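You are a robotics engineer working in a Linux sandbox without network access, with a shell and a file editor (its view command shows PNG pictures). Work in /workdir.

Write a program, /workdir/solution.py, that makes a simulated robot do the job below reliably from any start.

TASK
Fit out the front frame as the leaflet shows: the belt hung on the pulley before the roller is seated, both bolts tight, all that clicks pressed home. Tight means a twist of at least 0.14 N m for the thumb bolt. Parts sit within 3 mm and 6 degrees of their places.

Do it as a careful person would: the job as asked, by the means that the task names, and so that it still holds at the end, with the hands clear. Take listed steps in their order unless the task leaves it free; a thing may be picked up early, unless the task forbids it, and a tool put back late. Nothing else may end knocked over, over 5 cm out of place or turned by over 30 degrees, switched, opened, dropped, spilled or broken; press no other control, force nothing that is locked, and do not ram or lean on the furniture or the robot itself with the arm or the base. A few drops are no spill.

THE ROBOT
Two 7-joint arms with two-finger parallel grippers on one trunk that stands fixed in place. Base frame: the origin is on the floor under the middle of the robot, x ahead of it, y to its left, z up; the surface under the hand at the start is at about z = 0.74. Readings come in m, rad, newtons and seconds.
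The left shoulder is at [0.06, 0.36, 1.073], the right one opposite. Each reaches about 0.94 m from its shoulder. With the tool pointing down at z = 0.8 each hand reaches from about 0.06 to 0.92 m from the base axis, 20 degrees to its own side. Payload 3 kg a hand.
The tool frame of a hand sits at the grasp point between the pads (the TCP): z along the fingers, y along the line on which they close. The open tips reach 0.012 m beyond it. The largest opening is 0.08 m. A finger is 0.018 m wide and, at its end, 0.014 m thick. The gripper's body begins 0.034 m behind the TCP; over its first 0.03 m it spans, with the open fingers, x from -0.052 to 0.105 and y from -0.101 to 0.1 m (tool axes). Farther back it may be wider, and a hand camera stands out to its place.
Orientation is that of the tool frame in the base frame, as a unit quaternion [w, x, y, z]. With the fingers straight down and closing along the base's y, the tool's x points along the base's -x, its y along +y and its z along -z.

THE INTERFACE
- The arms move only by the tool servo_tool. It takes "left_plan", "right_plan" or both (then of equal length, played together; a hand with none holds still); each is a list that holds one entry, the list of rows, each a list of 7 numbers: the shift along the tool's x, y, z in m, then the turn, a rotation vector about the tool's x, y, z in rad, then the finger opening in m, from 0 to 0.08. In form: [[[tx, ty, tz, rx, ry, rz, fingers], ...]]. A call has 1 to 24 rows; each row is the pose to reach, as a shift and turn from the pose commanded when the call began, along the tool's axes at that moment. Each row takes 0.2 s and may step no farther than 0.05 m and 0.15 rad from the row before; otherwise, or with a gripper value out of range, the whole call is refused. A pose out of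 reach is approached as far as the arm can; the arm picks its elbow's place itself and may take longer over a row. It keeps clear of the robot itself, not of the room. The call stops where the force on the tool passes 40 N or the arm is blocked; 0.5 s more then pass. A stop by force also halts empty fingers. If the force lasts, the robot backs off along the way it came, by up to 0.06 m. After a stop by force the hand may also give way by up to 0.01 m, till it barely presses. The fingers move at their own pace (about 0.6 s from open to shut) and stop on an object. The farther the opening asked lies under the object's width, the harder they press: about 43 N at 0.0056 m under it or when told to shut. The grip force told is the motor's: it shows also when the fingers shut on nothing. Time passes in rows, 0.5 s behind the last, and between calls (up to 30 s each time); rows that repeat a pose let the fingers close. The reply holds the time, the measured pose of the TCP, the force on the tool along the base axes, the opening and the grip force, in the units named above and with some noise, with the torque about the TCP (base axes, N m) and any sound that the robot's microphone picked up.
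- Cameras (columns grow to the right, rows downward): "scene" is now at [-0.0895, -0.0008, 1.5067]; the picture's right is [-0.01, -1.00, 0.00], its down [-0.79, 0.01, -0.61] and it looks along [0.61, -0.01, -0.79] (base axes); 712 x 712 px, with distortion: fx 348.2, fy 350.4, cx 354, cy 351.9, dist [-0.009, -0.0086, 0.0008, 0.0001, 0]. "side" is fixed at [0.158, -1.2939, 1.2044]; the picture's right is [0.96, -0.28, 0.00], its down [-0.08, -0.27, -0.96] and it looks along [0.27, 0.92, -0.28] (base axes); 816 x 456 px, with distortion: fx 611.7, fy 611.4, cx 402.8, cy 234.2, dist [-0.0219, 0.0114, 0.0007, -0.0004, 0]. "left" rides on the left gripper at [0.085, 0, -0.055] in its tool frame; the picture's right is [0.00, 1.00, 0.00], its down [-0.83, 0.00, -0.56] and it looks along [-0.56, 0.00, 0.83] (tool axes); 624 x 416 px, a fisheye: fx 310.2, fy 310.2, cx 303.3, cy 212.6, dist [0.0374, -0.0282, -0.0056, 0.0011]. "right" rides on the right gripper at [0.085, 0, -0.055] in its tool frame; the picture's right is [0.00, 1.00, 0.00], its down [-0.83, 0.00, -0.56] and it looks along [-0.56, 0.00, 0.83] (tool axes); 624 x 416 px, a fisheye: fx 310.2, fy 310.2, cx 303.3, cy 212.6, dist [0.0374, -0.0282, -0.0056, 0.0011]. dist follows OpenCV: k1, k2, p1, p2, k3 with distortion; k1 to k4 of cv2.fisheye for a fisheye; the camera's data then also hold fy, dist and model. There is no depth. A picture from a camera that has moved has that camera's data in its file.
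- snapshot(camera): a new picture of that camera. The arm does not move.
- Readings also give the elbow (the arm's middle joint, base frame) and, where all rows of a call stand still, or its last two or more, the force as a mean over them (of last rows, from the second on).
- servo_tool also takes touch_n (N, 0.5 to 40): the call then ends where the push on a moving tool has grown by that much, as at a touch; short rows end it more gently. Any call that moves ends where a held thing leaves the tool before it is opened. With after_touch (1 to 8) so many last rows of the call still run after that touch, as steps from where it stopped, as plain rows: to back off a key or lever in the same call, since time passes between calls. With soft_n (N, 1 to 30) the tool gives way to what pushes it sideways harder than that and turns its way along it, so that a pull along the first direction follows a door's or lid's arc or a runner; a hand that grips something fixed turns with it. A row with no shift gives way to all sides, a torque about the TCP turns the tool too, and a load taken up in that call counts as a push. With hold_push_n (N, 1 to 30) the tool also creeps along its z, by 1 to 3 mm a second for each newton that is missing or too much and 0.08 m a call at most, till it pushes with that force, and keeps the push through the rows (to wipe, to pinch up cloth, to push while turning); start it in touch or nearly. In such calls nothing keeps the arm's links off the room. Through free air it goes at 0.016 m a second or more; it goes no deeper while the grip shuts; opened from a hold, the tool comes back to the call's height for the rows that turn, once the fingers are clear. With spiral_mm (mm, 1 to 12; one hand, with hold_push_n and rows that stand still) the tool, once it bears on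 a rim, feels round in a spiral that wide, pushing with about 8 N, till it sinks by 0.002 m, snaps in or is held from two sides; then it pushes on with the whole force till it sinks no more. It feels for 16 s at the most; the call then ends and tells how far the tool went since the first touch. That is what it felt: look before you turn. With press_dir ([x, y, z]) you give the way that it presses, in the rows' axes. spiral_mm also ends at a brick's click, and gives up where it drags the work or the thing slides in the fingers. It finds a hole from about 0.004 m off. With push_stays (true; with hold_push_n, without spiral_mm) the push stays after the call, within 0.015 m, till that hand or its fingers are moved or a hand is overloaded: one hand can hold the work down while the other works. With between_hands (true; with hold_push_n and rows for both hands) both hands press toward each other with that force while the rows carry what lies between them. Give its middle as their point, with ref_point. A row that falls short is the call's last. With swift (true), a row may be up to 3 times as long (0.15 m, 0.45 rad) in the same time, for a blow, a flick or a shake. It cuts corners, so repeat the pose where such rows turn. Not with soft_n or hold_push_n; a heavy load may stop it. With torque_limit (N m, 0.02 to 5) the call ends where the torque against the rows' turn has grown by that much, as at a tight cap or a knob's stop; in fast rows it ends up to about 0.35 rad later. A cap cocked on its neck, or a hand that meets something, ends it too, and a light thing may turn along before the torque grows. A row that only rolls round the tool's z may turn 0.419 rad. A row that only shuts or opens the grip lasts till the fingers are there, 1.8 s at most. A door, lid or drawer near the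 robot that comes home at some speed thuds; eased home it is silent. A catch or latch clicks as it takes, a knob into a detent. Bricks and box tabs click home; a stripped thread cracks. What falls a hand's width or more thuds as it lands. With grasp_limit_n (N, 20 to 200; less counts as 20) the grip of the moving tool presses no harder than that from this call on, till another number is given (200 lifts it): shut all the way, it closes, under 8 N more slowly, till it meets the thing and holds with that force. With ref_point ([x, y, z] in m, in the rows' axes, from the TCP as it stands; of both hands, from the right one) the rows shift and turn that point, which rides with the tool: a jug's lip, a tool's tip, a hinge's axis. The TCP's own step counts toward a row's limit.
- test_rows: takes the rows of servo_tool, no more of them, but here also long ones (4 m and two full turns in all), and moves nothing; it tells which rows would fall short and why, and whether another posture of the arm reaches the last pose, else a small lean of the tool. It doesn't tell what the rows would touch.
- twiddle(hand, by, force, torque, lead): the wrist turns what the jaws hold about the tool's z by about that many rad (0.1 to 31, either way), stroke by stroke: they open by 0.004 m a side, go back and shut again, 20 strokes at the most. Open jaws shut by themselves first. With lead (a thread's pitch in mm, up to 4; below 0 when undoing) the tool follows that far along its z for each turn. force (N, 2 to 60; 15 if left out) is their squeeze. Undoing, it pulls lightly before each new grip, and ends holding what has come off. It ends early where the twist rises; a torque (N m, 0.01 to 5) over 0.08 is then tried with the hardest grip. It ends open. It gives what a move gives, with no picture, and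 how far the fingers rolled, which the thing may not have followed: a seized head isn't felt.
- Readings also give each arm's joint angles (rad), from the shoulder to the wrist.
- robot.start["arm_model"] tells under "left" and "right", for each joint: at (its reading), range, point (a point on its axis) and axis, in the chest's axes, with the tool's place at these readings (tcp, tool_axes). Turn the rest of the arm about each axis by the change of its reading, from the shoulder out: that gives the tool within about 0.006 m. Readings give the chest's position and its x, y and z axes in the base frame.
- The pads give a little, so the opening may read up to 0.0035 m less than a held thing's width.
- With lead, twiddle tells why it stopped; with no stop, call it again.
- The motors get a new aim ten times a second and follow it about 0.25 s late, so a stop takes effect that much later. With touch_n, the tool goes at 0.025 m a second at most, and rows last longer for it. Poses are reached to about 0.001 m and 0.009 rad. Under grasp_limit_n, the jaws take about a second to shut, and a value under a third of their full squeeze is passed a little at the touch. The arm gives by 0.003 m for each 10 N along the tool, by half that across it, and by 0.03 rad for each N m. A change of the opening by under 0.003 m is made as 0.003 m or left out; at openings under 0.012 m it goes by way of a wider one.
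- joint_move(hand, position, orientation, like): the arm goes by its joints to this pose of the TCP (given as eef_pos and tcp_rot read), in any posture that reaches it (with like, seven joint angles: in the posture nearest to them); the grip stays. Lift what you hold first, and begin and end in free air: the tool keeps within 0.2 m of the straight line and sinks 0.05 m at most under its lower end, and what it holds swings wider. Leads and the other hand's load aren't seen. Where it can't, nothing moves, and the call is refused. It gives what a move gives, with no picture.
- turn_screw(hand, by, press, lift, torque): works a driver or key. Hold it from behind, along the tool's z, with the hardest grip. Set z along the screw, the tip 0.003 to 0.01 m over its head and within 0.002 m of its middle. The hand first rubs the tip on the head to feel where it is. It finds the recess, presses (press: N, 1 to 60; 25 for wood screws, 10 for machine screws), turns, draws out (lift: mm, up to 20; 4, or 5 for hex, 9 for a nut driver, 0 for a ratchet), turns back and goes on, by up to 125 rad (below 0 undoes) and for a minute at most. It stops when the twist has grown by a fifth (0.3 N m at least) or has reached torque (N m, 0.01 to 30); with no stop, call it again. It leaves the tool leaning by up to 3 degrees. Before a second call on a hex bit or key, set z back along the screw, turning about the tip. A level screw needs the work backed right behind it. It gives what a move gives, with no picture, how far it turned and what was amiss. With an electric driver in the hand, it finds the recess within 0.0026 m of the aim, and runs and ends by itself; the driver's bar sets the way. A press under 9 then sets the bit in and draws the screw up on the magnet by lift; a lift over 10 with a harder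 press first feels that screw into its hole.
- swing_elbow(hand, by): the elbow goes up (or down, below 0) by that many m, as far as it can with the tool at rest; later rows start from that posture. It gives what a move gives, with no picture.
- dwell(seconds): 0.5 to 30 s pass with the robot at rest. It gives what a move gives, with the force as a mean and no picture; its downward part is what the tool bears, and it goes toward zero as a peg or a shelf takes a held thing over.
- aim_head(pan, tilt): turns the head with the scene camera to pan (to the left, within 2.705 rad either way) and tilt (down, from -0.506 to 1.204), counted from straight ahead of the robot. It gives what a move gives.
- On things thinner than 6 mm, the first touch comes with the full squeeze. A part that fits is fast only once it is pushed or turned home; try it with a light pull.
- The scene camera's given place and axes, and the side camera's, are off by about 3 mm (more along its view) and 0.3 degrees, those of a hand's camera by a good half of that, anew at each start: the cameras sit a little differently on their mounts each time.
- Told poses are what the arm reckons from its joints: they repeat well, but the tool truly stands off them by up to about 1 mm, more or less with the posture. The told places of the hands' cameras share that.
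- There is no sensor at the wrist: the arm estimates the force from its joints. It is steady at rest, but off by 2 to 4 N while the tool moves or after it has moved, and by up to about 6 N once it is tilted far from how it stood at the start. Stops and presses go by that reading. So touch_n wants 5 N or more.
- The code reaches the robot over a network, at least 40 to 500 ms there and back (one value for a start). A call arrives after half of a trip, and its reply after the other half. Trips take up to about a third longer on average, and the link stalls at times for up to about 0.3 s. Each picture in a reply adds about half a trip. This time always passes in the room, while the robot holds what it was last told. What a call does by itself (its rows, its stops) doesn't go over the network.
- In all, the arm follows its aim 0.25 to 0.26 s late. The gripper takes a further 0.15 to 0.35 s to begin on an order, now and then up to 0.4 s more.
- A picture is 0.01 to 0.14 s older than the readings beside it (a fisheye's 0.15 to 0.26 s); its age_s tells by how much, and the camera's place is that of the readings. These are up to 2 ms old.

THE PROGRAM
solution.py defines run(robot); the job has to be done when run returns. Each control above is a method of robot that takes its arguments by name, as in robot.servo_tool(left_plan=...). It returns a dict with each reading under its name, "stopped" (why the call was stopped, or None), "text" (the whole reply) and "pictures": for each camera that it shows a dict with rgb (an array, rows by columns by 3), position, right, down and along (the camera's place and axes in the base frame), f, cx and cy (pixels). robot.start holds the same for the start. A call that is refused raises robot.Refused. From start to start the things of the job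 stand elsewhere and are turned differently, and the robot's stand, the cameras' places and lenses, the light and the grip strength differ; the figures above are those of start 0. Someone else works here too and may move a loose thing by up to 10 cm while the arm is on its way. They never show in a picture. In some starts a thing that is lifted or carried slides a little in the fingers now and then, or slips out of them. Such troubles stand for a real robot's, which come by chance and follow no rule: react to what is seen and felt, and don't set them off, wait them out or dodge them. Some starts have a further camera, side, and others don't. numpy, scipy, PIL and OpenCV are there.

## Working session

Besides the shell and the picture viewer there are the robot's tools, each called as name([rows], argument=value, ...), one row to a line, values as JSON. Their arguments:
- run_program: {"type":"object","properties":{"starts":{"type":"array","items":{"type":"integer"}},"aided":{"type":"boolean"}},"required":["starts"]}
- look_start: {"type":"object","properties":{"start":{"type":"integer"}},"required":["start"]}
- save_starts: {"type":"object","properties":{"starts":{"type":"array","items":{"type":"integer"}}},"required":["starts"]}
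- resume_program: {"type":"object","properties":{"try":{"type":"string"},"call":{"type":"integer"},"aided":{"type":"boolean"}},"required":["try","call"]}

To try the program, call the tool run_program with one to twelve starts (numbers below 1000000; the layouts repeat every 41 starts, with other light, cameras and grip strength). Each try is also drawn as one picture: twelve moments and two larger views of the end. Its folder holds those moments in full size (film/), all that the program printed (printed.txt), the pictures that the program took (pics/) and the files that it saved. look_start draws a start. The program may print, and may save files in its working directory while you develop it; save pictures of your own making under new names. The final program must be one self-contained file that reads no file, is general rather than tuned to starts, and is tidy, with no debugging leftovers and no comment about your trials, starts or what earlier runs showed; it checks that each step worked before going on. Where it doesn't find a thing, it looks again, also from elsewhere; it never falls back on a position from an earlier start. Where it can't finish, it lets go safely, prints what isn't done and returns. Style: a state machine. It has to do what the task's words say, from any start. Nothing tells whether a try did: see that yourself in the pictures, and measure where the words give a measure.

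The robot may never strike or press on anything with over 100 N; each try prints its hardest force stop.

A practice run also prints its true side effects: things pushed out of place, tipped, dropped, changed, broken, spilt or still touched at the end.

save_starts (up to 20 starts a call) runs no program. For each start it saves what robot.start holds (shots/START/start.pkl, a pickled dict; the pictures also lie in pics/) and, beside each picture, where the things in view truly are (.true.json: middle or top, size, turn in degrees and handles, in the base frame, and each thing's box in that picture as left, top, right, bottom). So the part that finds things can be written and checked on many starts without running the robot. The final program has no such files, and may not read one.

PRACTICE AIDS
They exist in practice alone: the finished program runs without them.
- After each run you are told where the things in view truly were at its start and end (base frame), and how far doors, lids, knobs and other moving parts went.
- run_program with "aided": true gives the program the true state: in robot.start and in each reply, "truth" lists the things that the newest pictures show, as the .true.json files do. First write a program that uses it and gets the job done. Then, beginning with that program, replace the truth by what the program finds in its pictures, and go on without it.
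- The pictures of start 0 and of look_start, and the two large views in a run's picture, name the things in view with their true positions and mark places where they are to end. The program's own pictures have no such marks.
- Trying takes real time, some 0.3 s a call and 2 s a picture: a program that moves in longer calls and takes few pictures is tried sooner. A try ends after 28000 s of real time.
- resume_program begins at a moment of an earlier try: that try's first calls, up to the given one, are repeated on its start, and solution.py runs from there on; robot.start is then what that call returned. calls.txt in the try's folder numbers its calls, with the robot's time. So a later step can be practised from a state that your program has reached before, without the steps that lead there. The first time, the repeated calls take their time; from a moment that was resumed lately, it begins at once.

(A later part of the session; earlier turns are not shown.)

```bash
cd /workdir/dev; cat src/35_find.py
```

```text
# ------------------------------------------------------------------ finding things

SIGHT_RANGE = 0.4       # from how far a hand's camera still tells the parts apart
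CELL = 6 * MM
HEADINGS = np.arange(0, 180, 15) * DEG
NO_MATCH, WEAK_MATCH, FAIR_MATCH, CLEAR_MATCH = 0.5, 0.9, 1.1, 1.3


def floor_height(points):
    """The height of what a loose part would lie on: the frame's tray or the table."""
    return (np.abs(points - TRAY.centre)[..., :2] < TRAY.half[:2]).all(-1) * (TRAY.centre + TRAY.half)[2]


def floor_grid(cell):
    """Points on the floor of the work area, in rows along x and columns along y."""
    xs, ys = np.arange(-0.27 + cell / 2, 0.36, cell), np.arange(-0.468 + cell / 2, 0.468, cell)
    points = grid(xs, ys, 0).reshape(len(xs), len(ys), 3)
    return points + floor_height(points)[..., None] * Z


FLOOR = floor_grid(CELL)


def resting(shape, attitude):
    """The pose in which a shape, turned so, rests on the origin."""
    return shifted(attitude, -Body(shape, attitude).foot)


def find_frame(view):
    """The pose of the bench axes in the base axes, roughly: a dark U with a light table in and around it."""
    dark = np.concatenate([grid(ticks(30, 15) + 35, ticks(180, 30), 35), grid(100, ticks(210, 30), 70),
                           grid(ticks(100, 20), (-210, 210), 65)]) * MM
    light = np.concatenate([grid((-70, -40, -10), ticks(170, 34), 0), grid(ticks(120, 30) + 40, (-275, 275), 0),
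                            grid(150, ticks(200, 40), 60)]) * MM
    navy = cv2.GaussianBlur(view.paint(NAVY), (0, 0), 2)
    poses = [pose((x, y, TABLE_HEIGHT), yaw * Z)
             for x, y, yaw in grid(0.62 + ticks(0.27, 0.015), ticks(0.3, 0.015), ticks(20, 5) * DEG)]
    contrast = [view.sample(navy, view.project(apply_each(poses, points))).mean(1) for points in (dark, light)]
    return nudge(FRAME, poses[np.argmax(contrast[0] - contrast[1])], [view], [], 36 * MM, 7 * DEG)


def find_leaflet(view):
    """The pose of the leaflet, roughly: a sheet that leans back, with print inside a blank margin."""
    ink = np.minimum(cv2.morphologyEx(view.rgb.mean(2), cv2.MORPH_BLACKHAT, np.ones((7, 7))) / 30, 1)
    ink = cv2.GaussianBlur(ink, (0, 0), 2.5)
    inside = grid(0, ticks(190, 38), 170 + ticks(100, 25)) * MM
    outside = np.concatenate([grid(0, (-235, 235), 170 + ticks(100, 20)), grid(0, ticks(200, 25), 325)]) * MM
    poses = [pose((x, y, 0), yaw * Z) @ LEAFLET_LEAN
             for x, y, yaw in grid(0.2 + ticks(0.1, 0.0125), ticks(0.25, 0.0125), ticks(25, 5) * DEG)]
    contrast = [view.sample(ink, view.project(apply_each(poses, points))).mean(1) for points in (inside, outside)]
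    return poses[np.argmax(contrast[0] - contrast[1])]


def nudge(shape, place, views, others, reach, turn):
    """The pose near this one, by a level shift and a turn about the vertical, that suits the views best."""
    sights, steps = sights_of(Body(shape, place), views, others), ticks(reach, 3 * MM)
    return max((best_shift(sights, turned(place, yaw * Z, place[:3, 3]), grid(steps, steps, 0))
                for yaw in ticks(turn, 1 * DEG)), key=itemgetter(1))[0]


def likely_places(painted, paint, floor, views, others):
    """Points of a floor where the views show a patch of a paint, or else of strange edges, in about the size of
    a body. Each comes with how clear the patch is, the clearest first."""
    fine, lift, sums = floor_grid(CELL / 2), (painted.top if paint and paint.on_top else painted.centre[2]) * Z, 0
    fine[..., 2] = np.kron(floor[..., 2], np.ones((2, 2)))
    for view in views:
        image = view.paint(paint) if paint else view.strange(others)
        seen = cv2.resize(view.shows(floor + lift, others) / (view.pixel_size(floor) / MM) ** 2, fine.shape[1::-1])
        sums += np.dstack([seen * view.sample(image, view.project(fine + lift)), seen])
    steps = ticks(painted.shape.radius + 15 * MM, CELL / 2)
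    cells = grid(steps, steps, 0)
    ring = np.round(np.linalg.norm(cells, axis=1) / (1.5 * MM)).astype(int)

    def mean_over(area):
        kernel = (np.bincount(ring, area) / np.maximum(np.bincount(ring), 1))[ring] / area.sum()
        total = cv2.filter2D(sums, -1, kernel.reshape(len(steps), -1), borderType=cv2.BORDER_CONSTANT)
        return total[..., 0] / (total[..., 1] + 0.05)

    inner, near, far = (np.isfinite(painted.hit(painted.centre + 9 * Z, unit(cells - 9 * Z), grow * MM))
                        for grow in ((0.5, 5, 14) if paint else (3, 9, 18)))
    response = mean_over(inner) - mean_over(far & ~near)
    peaks = (response == cv2.dilate(response, np.ones((7, 7)))) & (response > 0.12)
    found = sorted(zip(response[peaks], fine[peaks]), key=itemgetter(0), reverse=True)[:12]
    least = 0.3 * (painted.shape.high - painted.shape.low).min()
    return [(clarity, place) for clarity, place in found if gaps(place + painted.centre[None] * Z, others, 2 * least) > least]


def likely_points(kind, views, others):
    """The same for the middle of a part that may lie on its side or on top of something else: clarity, cue and point."""
    above = FLOOR.reshape(-1, 3) * (1, 1, 0) - 99 * Z
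    depth = np.min([body.hit(99 * Z, unit(above)) for body in others if body.shape not in (LEAFLET_STAND, ROLLER.shape)], 0)
    tops = np.dstack([FLOOR[..., :2], np.maximum(99 + depth * unit(above)[:, 2], 0).reshape(FLOOR.shape[:2])])
    standing, lying = (Body(kind.shape.painted, resting(kind.shape, pose(turn=angle * X))) for angle in (0, 90 * DEG))
    ways = [(0.6, lying, None, FLOOR), (0.5, lying, None, tops)]
    if kind.paint:
        ways += [(1, standing, kind.paint, FLOOR), (1, lying, kind.paint, FLOOR), (0.7, lying, kind.paint, tops)]
    return [(trust * clarity, paint, place + body.centre * Z) for trust, body, paint, floor in ways
            for clarity, place in likely_places(body, paint, floor, views, others)]


@dataclass
class Match:
    """A pose for a part, how well the views agree with it, and how much of the part the best one shows."""
    pose: np.ndarray
    score: float
    share: float

    @property
    def absent(self):
        return self.share > 0.3 and self.score < NO_MATCH + 0.1


def judged(sights, place):
    return Match(place, agreement(sights, [place])[0], max((s.share for s in sights), default=0))


def settle(kind, guess, views, others, reach, yaws=(0,)):
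    """Match a resting part near a guess: shifted by up to reach, and turned by about one of the yaws."""
    def sights_at(T):
        return sights_of(Body(kind.shape, T), views, others, kind.paint)

    def spun(T, angles):
        return [turned(T, yaw * Z, apply(T, kind.shape.centre)) for yaw in ((0,) if kind.spins(T) else angles)]

    steps = ticks(reach, 1.5 * MM)
    place, _ = max((best_shift(sights_at(T), T, grid(steps, steps, 0)) for T in spun(guess, yaws)), key=itemgetter(1))
    sights, steps = sights_at(place), ticks(min(reach, kind.shape.radius / 8), 1 * MM)
    fine = ticks(min(9 * DEG, 10 * MM / kind.shape.radius), 1.7 * MM / kind.shape.radius)
    place, _ = max((best_shift(sights, T, grid(steps, steps, 0)) for T in spun(place, fine)), key=itemgetter(1))
    sights, spread = sights_at(place), spread_of((2, 2, 0.2), (0.1, 0.1, 0.01 if kind.spins(place) else 4))
    return judged(sights, fit(sights, place, place, spread, pose(apply(place, kind.shape.centre)))[0])


def locate(kind, guess, views, others, reach):
    """Match a part close to a guess. The roller, which its cradle and its seat keep in line, is told by its end."""
    if kind is not ROLLER:
        return settle(kind, guess, views, others, reach)
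    match = settle(ROLLER_END, guess, views, [*others, Body(ROLLER.shape.painted, guess)], 2 * reach)
    shift = apply(match.pose - guess, ROLLER_END.shape.centre)
    return Match(shifted(guess, shift * Y), match.score, match.share)


def candidates(kind, views, others):
    """Matches of a kind of part wherever it may be, the likelier places first."""
    if kind.paint and not kind.stands:
        for _, place in likely_places(Body(kind.shape.painted, ORIGIN), kind.paint, FLOOR, views, others)[:5]:
            match = settle(kind, pose(place), views, others, 5 * MM + kind.shape.radius / 6, HEADINGS)
            if off_edge(match.pose[:3, 3]) > 6 * MM:
                yield match


@cache
def attitudes(kind):
    """Turns that cover the ways in which a part may lie: on each face at every heading, and leaning."""
    found, alike = [], np.array([turn @ roll for turn in kind.turns for roll in kind.rolls])[:, :3, :3]
    known = np.zeros((1, 3, 3))
    for tilt, spin in itertools.product((0, 180, 90, 30, 150, 60, 120), (0, 90)):
        for yaw in range(0, 360, 30 if tilt % 90 else 15):
            turn = pose(turn=yaw * DEG * Z) @ pose(turn=tilt * DEG * Y) @ pose(turn=spin * DEG * Z)
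            if (known * turn[:3, :3]).sum((1, 2)).max() < 1 + 2 * np.cos(10 * DEG):
                found.append(turn @ pose(-kind.shape.centre))
                known = np.concatenate([known, turn[:3, :3] @ alike])
    return found


def hollowness(kind, place, views, others):
    """Whether the views show the dark inside of a part where its mouth would be, from -1 to 1."""
    if not kind.mouth:
        return 0
    points, bodies = apply(place, kind.mouth.skin(3 * MM)), [*others, Body(kind.shape, place)]
    shades = np.concatenate([view.sample(view.shades, view.project(points[view.shows(points, bodies)])) for view in views])
    return np.clip((0.07 - np.percentile(shades.mean(1), 25)) / 0.04, -1, 1) if len(shades) > len(points) / 2 else 0


def locate_fallen(kind, point, views, others, last, fell):
    """Match a part that rests anyhow near a point. Where it looks alike either way up, the way it was last decides."""
    def sights_at(T, among=views):
        return sights_of(Body(kind.shape, T), among, others, kind.colour)

    def unsupported(place, shift=0):
        return np.abs(gaps(apply(place, kind.shape.rims) + shift, others, 8 * MM).min(-1))

    def tried(start):
        resting_shifts = shifts[unsupported(start, shifts[:, None]) < 2.5 * MM]
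        return best_shift(sights_at(start, coarse), start, resting_shifts) if len(resting_shifts) else (start, 0)

    def refined(place, rounds, spread):
        for among in rounds:
            place, _ = fit(sights_at(place, among), place, place, spread, pose(apply(place, kind.shape.centre)))
        return place

    def polished(place, turn):
        start = turned(place, turn, apply(place, kind.shape.centre))
        start, _ = best_shift(sights_at(start), start, grid(*3 * [ticks(6, 1.2)]) * MM)
        return refined(start, (views, views), spread_of(1, 5))

    def merit(place):
        sights, same_way_up = sights_at(place), place[:3, 2] @ (Z if last is None else last[:3, 2])
        length = sum(len(sight.points) * sight.spacing / MM for sight in sights)
        return (agreement(sights, [place])[0] + 0.35 * np.log(1 + length) + (0.003 if fell else 0.03) * same_way_up
                + 0.15 * hollowness(kind, place, views, others) - 0.1 * max(unsupported(place) / MM - 1.5, 0))

    step = (3 if kind.shape.radius < 30 * MM else 4) * MM
    coarse, shifts = [view.shrunk(3) for view in views], grid(ticks(6, 1) * step, ticks(6, 1) * step, ticks(15, 3) * MM)
    others = [body for body in others if np.linalg.norm(body.centre - point) < body.shape.radius + kind.shape.radius + 0.1]
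    starts = sorted((tried(shifted(T, point)) for T in attitudes(kind)), key=itemgetter(1))
    places = [refined(T, (coarse, coarse, views), spread_of(3, 10)) for T, _ in starts[-24:]]
    upright = settle(kind, pose(point * (1, 1, 0) + floor_height(point) * Z), views, others, 6 * step, HEADINGS).pose
    best = max(upright, *places, key=merit)
    best = max((polished(best, 9 * DEG * axis) for axis in (0 * Z, X, -X, Y, -Y, Z, -Z)), key=merit)
    best = max(best, turned(best, np.pi * best[:3, 0], apply(best, kind.shape.centre)), key=merit)
    best = upright if tilt_of(best) < 20 * DEG and merit(upright) > merit(best) - 0.1 else best
    best = min((best @ roll for roll in kind.rolls), key=tilt_of)
    return judged(sights_at(best) if unsupported(best) < 4 * MM else [], best)


def locate_roller(point, views, others):
    """Match the roller wherever it lies with its pulley near a point: that first, then its axis, then the roll of its flats."""
    def sights_at(shape, T, among=views):
        return sights_of(Body(shape, T), among, others, ROLLER.paint)

    def end_at(T):
        return judged(sights_of(Body(ROLLER_END.shape, T), views, [*others, Body(pulley, T)]), T)

    pulley, coarse = ROLLER.shape.painted, [view.shrunk(2) for view in views]
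    starts = [pose(point, yaw * DEG * Z) @ pose(-pulley.centre) for yaw in ticks(30, 10)]
    starts = [best_shift(sights_at(pulley, T, coarse), T, grid(*3 * [ticks(21, 3)]) * MM)[0] for T in starts]
    matches = []
    for start in starts:
        places = np.array([turned(start, turn, apply(start, pulley.centre)) for turn in grid(ticks(15, 1), 0, ticks(7, 1)) * DEG])
        place = places[agreement(sights_at(ROLLER.shape, start, coarse), places).argmax()]
        for among in coarse, coarse, views:
            place, _ = fit(sights_at(ROLLER.shape, place, among), place, place, spread_of(3, (2, 0.1, 2)), place @ pose(pulley.centre))
        matches.append(judged(sights_at(ROLLER.shape, place), place))
    place = max(matches, key=attrgetter("score")).pose
    place = max((end_at(place @ pose(turn=roll * DEG * Y)) for roll in ticks(90, 3)), key=attrgetter("score")).pose
    place = next((shifted(line, place[:3, 3] * Y) for line in (CRADLE, ROLLER_SEAT) if in_line(place, line)), place)
    return judged(sights_at(ROLLER.shape, place), place)


def locate_held(kind, expected, tool, view, others):
    """Match a part between the fingers. That it has slid or tipped there is believed only on clear evidence."""
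    def sights_at(T):
        return sights_of(Body(kind.shape, T), [view], others, kind.colour)

    def refined(start):
        place = start
        for _ in range(2):
            place, _ = fit(sights_at(place), place, start, spread_of((0.7, 0.5, 0.25), (0.3, 0.7, 0.5)), pads)
        return judged(sights_at(place), place)

    def slid(angle):
        start = turned(expected, angle * tool[:3, 1], pads[:3, 3])
        return refined(best_shift(sights_at(start), start, shifts @ tool[:3, :3].T)[0])

    pads, shifts = tool @ pose(3 * MM * Z), grid(ticks(6, 1), ticks(0.7, 0.7), ticks(6, 1)) * MM
    shifts = shifts[np.linalg.norm(shifts, axis=1) < 6.2 * MM]
    matches = [refined(expected), slid(0), max(map(slid, ticks(25, 5) * DEG), key=attrgetter("score"))]
    note("held", *[x for m in matches for x in (m.score, np.array(p6(inverse(pads) @ m.pose @ inverse(expected) @ pads))[[0, 2, 4]].tolist())])  #DBG
    locate_held.dbg = matches  #DBG
    return matches[np.argmax([match.score - doubt for match, doubt in zip(matches, (0, 0.3, 0.5))])]
```

```bash
cd /workdir/dev; cat src/40_hand.py src/45_bench.py
```

```text
# ------------------------------------------------------------------ arms

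DOWN = pose(turn=np.pi * Y)
FULL_OPENING = 80 * MM
FAST, CARRY, SLOW, CREEP = 45 * MM, 30 * MM, 10 * MM, 2 * MM    # the longest row of a move
TOUCH, FIRM_PUSH, HARD_PUSH = 8, 27, 35    # N


class Hindered(Exception):
    """Something did not go as it was meant to."""


def tool_pose(place, yaw=0.0, lean=0.0):
    """The tool pointing down, then leaning so that the fingers point ahead, then turned by yaw."""
    return pose(place, yaw * Z) @ pose(turn=-lean * Y) @ DOWN


class Hand:
    """One arm with its gripper and its camera. Poses are in the bench axes unless they are called told."""

    def __init__(self, robot, side, readings, bench):
        self.robot, self.side, self.readings = robot, side, readings
        self.name = "left" if side == LEFT else "right"
        self.told_shoulder = np.add(readings["chest position"], readings["arm_model"][self.name]["point"][0])
        self.told_aim, self.arrivals, self.opening = self.told, 1, FULL_OPENING
        self.failed_at, self.way_out, self.clicked, self.easy_joints = [], [], False, self.joints
        self.field = View(readings["pictures"][self.name])
        self.field.blind(gripper(80)[0].solids, self.told)
        self.lens = inverse(self.told) @ self.field.told
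        self.expect(bench)

    def expect(self, bench):
        """Start from a rough pose of the bench, which the hand's own pictures then refine."""
        self.base, self.camera = inverse(bench), Camera(bench, spread_of((1.5, 1.5, 3), 0.2))

    @property
    def told(self):
        w, x, y, z = self.readings[self.name + "_tcp_rot"]
        return pose(self.readings[self.name + "_eef_pos"], Rotation.from_quat([x, y, z, w]).as_rotvec())

    @property
    def pose(self):
        return self.base @ self.told

    @property
    def aim(self):
        """The pose last commanded, from which the next rows count."""
        return self.base @ self.told_aim

    @property
    def shoulder(self):
        return apply(self.base, self.told_shoulder)

    @property
    def width(self):
        return self.readings[self.name + "_width"]

    @property
    def joints(self):
        return list(self.readings[self.name + "_joint angles"])

    @property
    def rest(self):
        """Where the hand waits, high up on its own side."""
        return tool_pose(self.shoulder + (0.44, 0.28 * self.side, 0.02))

    def posture(self, T):
        """A pose as the arm sees it: bearing, distance and height from the shoulder, then the tool's swing
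        off plumb and its yaw, both counted from that bearing."""
        x, y, z = T[:3, 3] - self.shoulder
        bearing = np.arctan2(y, x)
        facing = pose(turn=-bearing * Z) @ T
        tilt = swing(-Z, facing[:3, 2])
        level = pose(turn=-tilt) @ facing @ DOWN
        middle = -45 * DEG * self.side
        yaw = (np.arctan2(level[1, 0], level[0, 0]) - middle + np.pi) % (2 * np.pi) - np.pi + middle
        return np.r_[bearing, np.hypot(x, y), z, tilt, yaw]

    def between(self, A, B, shares):
        """Poses on the way from A to B, curving round the shoulder and turning as the wrist allows."""
        start, end = self.posture(A), self.posture(B)
        return [pose(self.shoulder, p[0] * Z) @ pose((p[1], 0, p[2]), p[3:6]) @ pose(turn=p[6] * Z) @ DOWN
                for p in start + np.outer(shares, end - start)]

    def limbs(self, T):
        """Where the wrist's joints and the forearm may be with the tool at a pose, as the elbow swings either way."""
        flange = apply(T, -0.207 * Z)
        ahead = unit((flange - self.shoulder) * (1, 1, 0))
        left = unit(np.cross(ahead, T[:3, 2]))
        back, forearm = np.cross(left, T[:3, 2]), 0.04 * Z - 0.09 * ahead
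        cos, sin = np.array([[1, 0.7, 0.7], [0, 0.7, -0.7]])[..., None]
        wrists, hinges = flange + 0.088 * (cos * back + sin * left), cos * left - sin * back
        return np.vstack([flange, wrists, wrists + 0.085 * hinges, wrists + 0.06 * hinges + forearm, wrists + 2 * forearm,
                          apply(T, -0.26 * Z)])

    def strain(self, T):
        """How near a pose takes the arm to the ends of its stretch and of its wrist's turn: 1 at an end."""
        flange, wrist = self.limbs(T)[:2] - self.shoulder
        bearing, *_, yaw = self.posture(T)
        turn = yaw + bearing - np.arctan2(flange[1], flange[0]) + 45 * DEG * self.side
        return max(abs(np.linalg.norm(wrist) - 0.465) / 0.24, abs(turn) / (150 * DEG))

    def plan(self, poses, openings=None):
        """Rows for these poses. Their rotation vectors run on without a jump past half a turn."""
        rows, last = [], np.zeros(3)
        for step, opening in zip(inverse(self.aim) @ np.array(poses), openings or itertools.repeat(self.opening)):
            turn = rotvec(step)
            last = min(turn, turn - 2 * np.pi * unit(turn), key=lambda way: np.linalg.norm(way - last))
            rows.append(np.r_[step[:3, 3], last, opening].tolist())
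        return {self.name + "_plan": [rows]}

    def reaches(self, targets):
        """Whether the arm can pass through all these poses in turn."""
        legs, poses = list(itertools.pairwise([self.aim, *targets])), []
        lengths = np.array([np.linalg.norm(self.posture(A) - self.posture(B)) for A, B in legs])
        for (A, B), count in zip(legs, 1 + lengths // max(0.3, lengths.sum() / (24 - len(legs)))):
            poses += self.between(A, B, np.arange(1, count + 1) / count)
        try:
            return "short" not in self.robot.test_rows(**self.plan(poses))["text"]
        except self.robot.Refused:
            return False

    def rule_out(self, tool):
        """Avoid a pose from now on, like one at which the hand has failed twice."""
        self.failed_at += [tool, tool]

    def call(self, control, **arguments):
        reply = getattr(self.robot, control)(**arguments)
        self.readings.update(reply)
        self.clicked |= any(line.startswith("heard") and ("snap" in line or "click" in line) for line in reply["text"].splitlines())
        return reply

    def glide(self, A, B, pace):
        """Row poses from A to B that set off and arrive gently."""
        marks = self.between(A, B, np.linspace(0, 1, 9))
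        rows = 8 * max(max(distance_between(a, b) / pace, angle_between(a, b) / 0.135) for a, b in zip(marks, marks[1:]))
        steps = np.convolve(np.ones(1 + int(rows)), np.ones(3 if pace > SLOW and rows > 1 else 2))
        return self.between(A, B, np.cumsum(steps) / steps.sum())

    def forget_aim(self):
        """After the arm has moved by itself, only its reading tells what is commanded."""
        self.told_aim, self.arrivals = self.told, 0

    def follow(self, poses, **options):
        """Play row poses until they end or the robot stops them. Returns why it stopped, if it did."""
        for first in range(0, len(poses), 22):
            rows = poses[first:first + 22]
            reply = self.call("servo_tool", **self.plan(rows + 2 * rows[-1:]), **options)
            start, self.told_aim = self.told_aim, inverse(self.base) @ rows[-1]
            if "on the row's line" in reply["text"]:
                way, gone = (T[:3, 3] - start[:3, 3] for T in (self.told_aim, self.told))
                self.told_aim = blend(start, self.told_aim, gone @ way / max(way @ way, 1e-9))
            elif "measured one" in reply["text"]:
                self.forget_aim()
            elif "out of reach" in reply["text"]:
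                self.forget_aim()
                return "the arm fell short"
            if reply["stopped"]:
                return reply["stopped"]
        return None

    def through(self, targets, pace):
        return [T for A, B in zip((self.aim, *targets), targets) for T in self.glide(A, B, pace)]

    def move(self, *targets, pace=FAST):
        """Go through free air. Each arrival also refines what is known of the commanded pose."""
        stopped = self.follow(self.through(targets, pace))
        if stopped or distance_between(self.aim, self.pose) > 8 * MM or angle_between(self.aim, self.pose) > 3 * DEG:
            self.forget_aim()
            raise Hindered(stopped or "the arm did not arrive")
        self.arrivals += 1
        self.told_aim = blend(self.told_aim, self.told, max(1 / self.arrivals, 0.2))

    def enter(self, way, pace):
        """Feel along a way from its last pose to its first. Returns whether something was met."""
        self.way_out = way
        return self.feel(*way[::-1], pace=pace)

    def back_out(self):
        """Leave a tight place, from wherever on the way in the hand has got to."""
        way, self.way_out = self.way_out, []
        if way:
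            left = distance_between(self.aim, way[-1]) - 1 * MM
            self.move(*[T for T in way[:-1] if distance_between(T, way[-1]) < left], way[-1], pace=SLOW)

    def relax(self):
        """At rest, go back to the arm's easy posture, from which all poses may be tried afresh."""
        self.failed_at = []
        self.call("joint_move", hand=self.name, position=list(self.readings[self.name + "_eef_pos"]),
                  orientation=list(self.readings[self.name + "_tcp_rot"]), like=self.easy_joints)
        self.forget_aim()

    def feel(self, *targets, newtons=TOUCH, pace=CREEP):
        """Go through the targets until the push has grown by so much. Returns whether it has."""
        stopped = self.follow(self.through(targets, pace), touch_n=newtons)
        if stopped and "the force on the tool" not in stopped:
            raise Hindered(stopped)
        return bool(stopped)

    def feel_round(self, radius_mm):
        """Bear down lightly and circle until what is held sinks in. Returns whether it has."""
        reply = self.call("servo_tool", **self.plan([self.aim] * 8), hold_push_n=12, spiral_mm=radius_mm,
                          press_dir=(-self.aim[2, :3]).tolist())
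        self.forget_aim()
        return bool(reply["stopped"])

    def push_down(self, newtons):
        self.feel(shifted(self.aim, -19 * MM * Z), newtons=newtons, pace=1 * MM)

    def stroke(self, middle, sweep, torque):
        """Roll back with open fingers, shut them, roll forward through a middle pose and open them again.
        Returns whether the torque stopped it."""
        start, end = (middle @ pose(turn=angle * Z) for angle in (-sweep / 2, sweep / 2))
        if distance_between(self.aim, end) + angle_between(self.aim, end) > 1e-4:
            self.set_fingers(self.opening)
            self.follow(self.through([end], SLOW))
        rolls = [self.aim @ pose(turn=-angle * Z) for angle in np.linspace(0, sweep, 5)]
        rows = self.plan([*rolls[1:], *rolls[::-1], rolls[0], rolls[0]], 4 * [self.opening] + 6 * [0] + [self.opening])
        stopped = self.call("servo_tool", **rows, torque_limit=torque)["stopped"]
        if stopped:
            self.forget_aim()
        return bool(stopped) and angle_between(self.pose, start) > 2 * DEG

    def set_fingers(self, opening):
        """Open or close, and wait for it. Soft things give at first, which ends the wait early."""
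        self.opening = np.clip(opening, 0, FULL_OPENING)
        if self.follow([self.aim] * 4):
            self.follow([self.aim] * 4)

    def grips(self, width):
        """Whether the fingers bear on something that is at least about this wide."""
        return self.width > max(width - 5.5 * MM, 0.6 * MM) and self.readings[self.name + "_finger_force"] > 1.5

    def look(self, others):
        """A picture whose place is taken from the frame's edges in it."""
        view = View(self.call("snapshot", camera=self.name)["pictures"][self.name])
        view.blind(gripper(round(self.width / MM))[0].solids, view.told @ inverse(self.lens @ self.camera.mount))
        self.base = self.camera.register(view, others)
        return view


# ------------------------------------------------------------------ what is known of the bench

@dataclass(eq=False)
class Piece:
    """One part. It has no pose while it is in a hand or not found."""
    kind: Kind
    pose: np.ndarray = None
    fitted: bool = False
    last: np.ndarray = None     # where it was last known
    fell: bool = False
    sought: bool = False


class Bench:
    """The things on the table, and ways for a hand among them."""

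    def __init__(self):
        self.fixtures = [Body(shape, ORIGIN) for shape in (FRAME, STANDS, NEXT_JOB, TABLE)]
        self.belt, self.roller = Piece(BELT), Piece(ROLLER)
        self.pieces = [Piece(kind) for kind, _ in STEPS if kind not in (BELT, ROLLER)] + [self.belt, self.roller]

    @property
    def found(self):
        return self.fixtures[-1].shape is LEAFLET_STAND

    def bodies(self, *but):
        return self.fixtures + [Body(p.kind.shape, p.pose) for p in self.pieces if p.pose is not None and p not in but]

    def look(self, hand, held=()):
        bodies = [*self.bodies(), *held]
        view = hand.look(bodies[1:])
        table = FLOOR[::2, ::2].reshape(-1, 3) * (1, 1, 0) + 2 * MM * Z
        view.balance(table[view.shows(table, bodies)])
        return view

    @property
    def missing(self):
        return [piece for piece in self.pieces if piece.pose is None and not piece.fitted]

    @property
    def loose(self):
        return [piece for piece in self.pieces if piece.pose is not None and not piece.fitted]

    def lose(self, piece):
        piece.last, piece.pose, piece.fell, piece.sought = piece.pose, None, False, False
        if piece is self.roller and self.belt.pose is not None and round_roller(self.belt.pose, piece.last):
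            self.lose(self.belt)

    def lay(self, piece, place):
        piece.pose = place
        if piece is self.roller and self.belt.fitted:
            self.belt.pose = hanging_belt(place)

    def discover(self, views, least):
        """Give the missing pieces that should be upright the best matches that the views hold for them."""
        def standing():
            return [piece for piece in self.missing if not piece.fell and (piece.last is None or tilt_of(piece.last) < 20 * DEG)]

        for piece in standing():
            for stand in (stand for stand in piece.kind.stands if fits(piece.kind, stand, self.bodies())):
                match = locate(piece.kind, stand, views, self.bodies(), 3 * MM)
                note("  stand", piece.kind.name, p6(match.pose), match.score, match.share)  #DBG
                if piece.pose is None and match.score > least - 0.35 and match.share > 0.25:
                    piece.pose = match.pose
        while standing():
            wanted, matches = Counter(piece.kind for piece in standing()), []
            for kind, count in wanted.items():
                for match in candidates(kind, views, self.bodies()):
                    matches.append((match, kind))
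                    count -= match.score > CLEAR_MATCH
                    if not count:
                        break
            for match, kind in sorted(matches, key=lambda found: -found[0].score):
                piece = next((piece for piece in standing() if piece.kind is kind), None)
                note("  match", kind.name, p6(match.pose), match.score, match.share, piece is not None) if match.score > 0.6 else 0  #DBG
                if piece and match.score > least and match.share > 0.25 and fits(kind, match.pose, self.bodies()):
                    piece.pose = match.pose
            if len(standing()) == wanted.total():
                break

    def review(self, view, but=None):
        """Forget the places of loose pieces that are no longer there."""
        for piece in self.loose:
            if piece is not but and np.linalg.norm(piece.pose[:3, 3] - view.eye) < SIGHT_RANGE:
                sights = sights_of(Body(piece.kind.shape, piece.pose), [view], self.bodies(piece), piece.kind.paint)
                steps = ticks(3 * MM, 1 * MM)
                match = judged(sights, best_shift(sights, piece.pose, grid(steps, steps, 0))[0])
                note("  review", piece.kind.name, p6(piece.pose), match.score, match.share) if match.share > 0.6 and match.score < 0.9 else 0  #DBG
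                if match.share > 0.6 and match.score < NO_MATCH:
                    self.lose(piece)


class Hunt:
    """One search for the missing pieces: the views so far, and how much each spot is still worth a look."""

    MOST_LOOKS = 14

    def __init__(self, bench):
        self.bench, self.views, self.followed = bench, [], []
        self.spots = FLOOR[1::3, 1::3].reshape(-1, 3) + 12 * MM * Z
        self.worth = np.full(len(self.spots), 0.01)
        for piece in bench.missing:
            piece.sought = True
            self.worth += self.odds(piece, self.spots)
        self.worth /= self.worth.sum()

    @staticmethod
    def odds(piece, spots):
        if piece.last is None:
            return np.where(spots[..., 0] < 0.24, 1, 0.2) * (spots[..., 2] < 20 * MM)
        return np.exp(-(np.linalg.norm((spots - apply(piece.last, piece.kind.shape.painted.centre))[..., :2], axis=-1) / 0.12) ** 2)

    @property
    def over(self):
        return not self.bench.missing or len(self.views) == self.MOST_LOOKS

    def take(self, view):
        self.views.append(view)
        self.bench.review(view)
        near = np.linalg.norm(self.spots - view.eye, axis=1) < SIGHT_RANGE
        self.worth[near & view.shows(self.spots, self.bench.bodies())] *= 0.15
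        note("  search", len(self.views), self.worth.sum(), [p.kind.name for p in self.bench.missing][:5])  #DBG
        if self.worth.sum() < 0.2:
            self.bench.discover(self.views, FAIR_MATCH)

    def next_lead(self):
        """A missing piece and the place most worth a close look for it, if there is one. A cue that has misled counts less."""
        leads = []
        for piece in self.bench.missing:
            if self.worth.sum() < 0.3 and (piece.last is not None or len(self.views) > self.MOST_LOOKS / 2):
                followed = [(cue, point) for kind, cue, point in self.followed if kind is piece.kind]
                for clarity, cue, point in likely_points(piece.kind, self.views, self.bench.bodies()):
                    clarity *= 0.5 + 0.5 * self.odds(piece, point)
                    if clarity > 0.8 / (1 + len(self.views)) and all(np.linalg.norm(point - old) > 20 * MM for _, old in followed):
                        leads.append((clarity * 0.85 ** sum(old is cue for old, _ in followed), piece, cue, point))
        note("  leads", [(round(float(s), 2), (p / MM).round().tolist()) for s, *_, p in sorted(leads, key=itemgetter(0))[::-1][:3]])  #DBG
        if not leads:
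            return None
        _, piece, cue, point = max(leads, key=itemgetter(0))
        self.followed.append((piece.kind, cue, point))
        return piece, point


def fits(kind, place, bodies):
    """Whether a part could be at this pose without reaching into something else."""
    core = 0.7 * kind.shape.painted.skin + 0.3 * kind.shape.painted.centre
    return gaps(apply(place, core), bodies, 1 * MM).min() > -1 * MM


def room(poses, opening, bodies, load=()):
    """The least gap that the hand and what it holds keep from the bodies at these poses. That of the hand's
    body counts a third."""
    fingers, rest = gripper(round(opening / MM))
    near = gaps(apply_each(poses, np.vstack([fingers.skin, *load])), bodies, 12 * MM)
    return min(near.min(), gaps(apply_each(poses, rest.skin), bodies, 36 * MM).min() / 3)


def arm_room(hand, tool, bodies):
    """The least gap that the wrist and the forearm keep from the bodies."""
    return gaps(hand.limbs(tool), bodies, 100 * MM).min() - 58 * MM


def route(hand, start, end, bodies, load=()):
    """Poses that lead from start to end, like a string drawn taut over what lies between them."""
    def least_lift(T):
        for lift in np.arange(0, 0.36, 0.02):
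            if room([shifted(T, lift * Z)], hand.opening, bodies, load) > 10 * MM and arm_room(hand, shifted(T, lift * Z), bodies) > 0:
                return lift
        raise Hindered("no free way for the hand")

    count = 2 + int(distance_between(start, end) / (20 * MM) + angle_between(start, end) / (12 * DEG))
    marks = hand.between(start, end, np.linspace(0, 1, count))
    lifts, bends = maximum_filter1d([least_lift(T) for T in marks], 3), [0]
    while bends[-1] < count - 1:
        k = bends[-1]
        bends.append(max(range(k + 1, count), key=lambda j: (lifts[j] - lifts[k] - 2 * MM) / (j - k)))
    return [*[shifted(marks[k], lifts[k] * Z) for k in bends if lifts[k]], end]


def lookouts(hands, spots, worth, bodies):
    """Hands and tool poses to look from, first those that would show the most worth of the spots."""
    options = []
    for eye in grid(np.arange(-0.33, 0.3, 0.1), ticks(0.45, 0.1125), 0.25):
        open_to = np.linalg.norm(spots - eye, axis=1) < SIGHT_RANGE
        open_to[open_to] = ~hidden(eye, spots[open_to], bodies)
        for hand, yaw, lean in itertools.product(hands, np.arange(0, 360, 45) * DEG, (0, -25 * DEG)):
            tool = tool_pose(eye, yaw, lean) @ pose(-hand.lens[:3, 3])
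            if open_to.any() and eye[1] * hand.side > -0.15 and hand.strain(tool) < 0.92:
                hand.field.pose = tool @ hand.lens
                gain = worth[open_to] @ hand.field.shows(spots[open_to], [])
                effort = np.linalg.norm(hand.posture(tool) - hand.posture(hand.aim))
                options.append((gain / (1 + 0.1 * effort), hand, tool))
    return [option[1:] for option in sorted(options, key=itemgetter(0), reverse=True)]


def close_ups(hands, point, size, views, bodies):
    """Hands and tool poses for a close look at a point, first those that add the most to the views so far."""
    around, options = point + grid((-8, 8), (-8, 8), (0, 8)) * MM, []
    for hand, yaw, lean, away in itertools.product(hands, np.arange(0, 360, 20) * DEG, (-12 * DEG, 10 * DEG), (0.13, 0.19)):
        away += min(size, 0.1)
        tool = tool_pose(point, yaw, lean) @ pose(-apply(hand.lens, away * Z))
        if hand.strain(tool) < 0.95:
            eye = apply(tool, hand.lens[:3, 3])
            novelty = min([np.linalg.norm(unit(eye - point) - unit(view.eye - point)) for view in views], default=1 - lean)
            effort = distance_between(tool, hand.aim) + 0.1 * angle_between(tool, hand.aim)
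            options.append(((1.1 - hidden(eye, around, bodies).mean()) * novelty / away / (2 + effort), hand, tool))
    return [option[1:] for option in sorted(options, key=itemgetter(0), reverse=True)]
```

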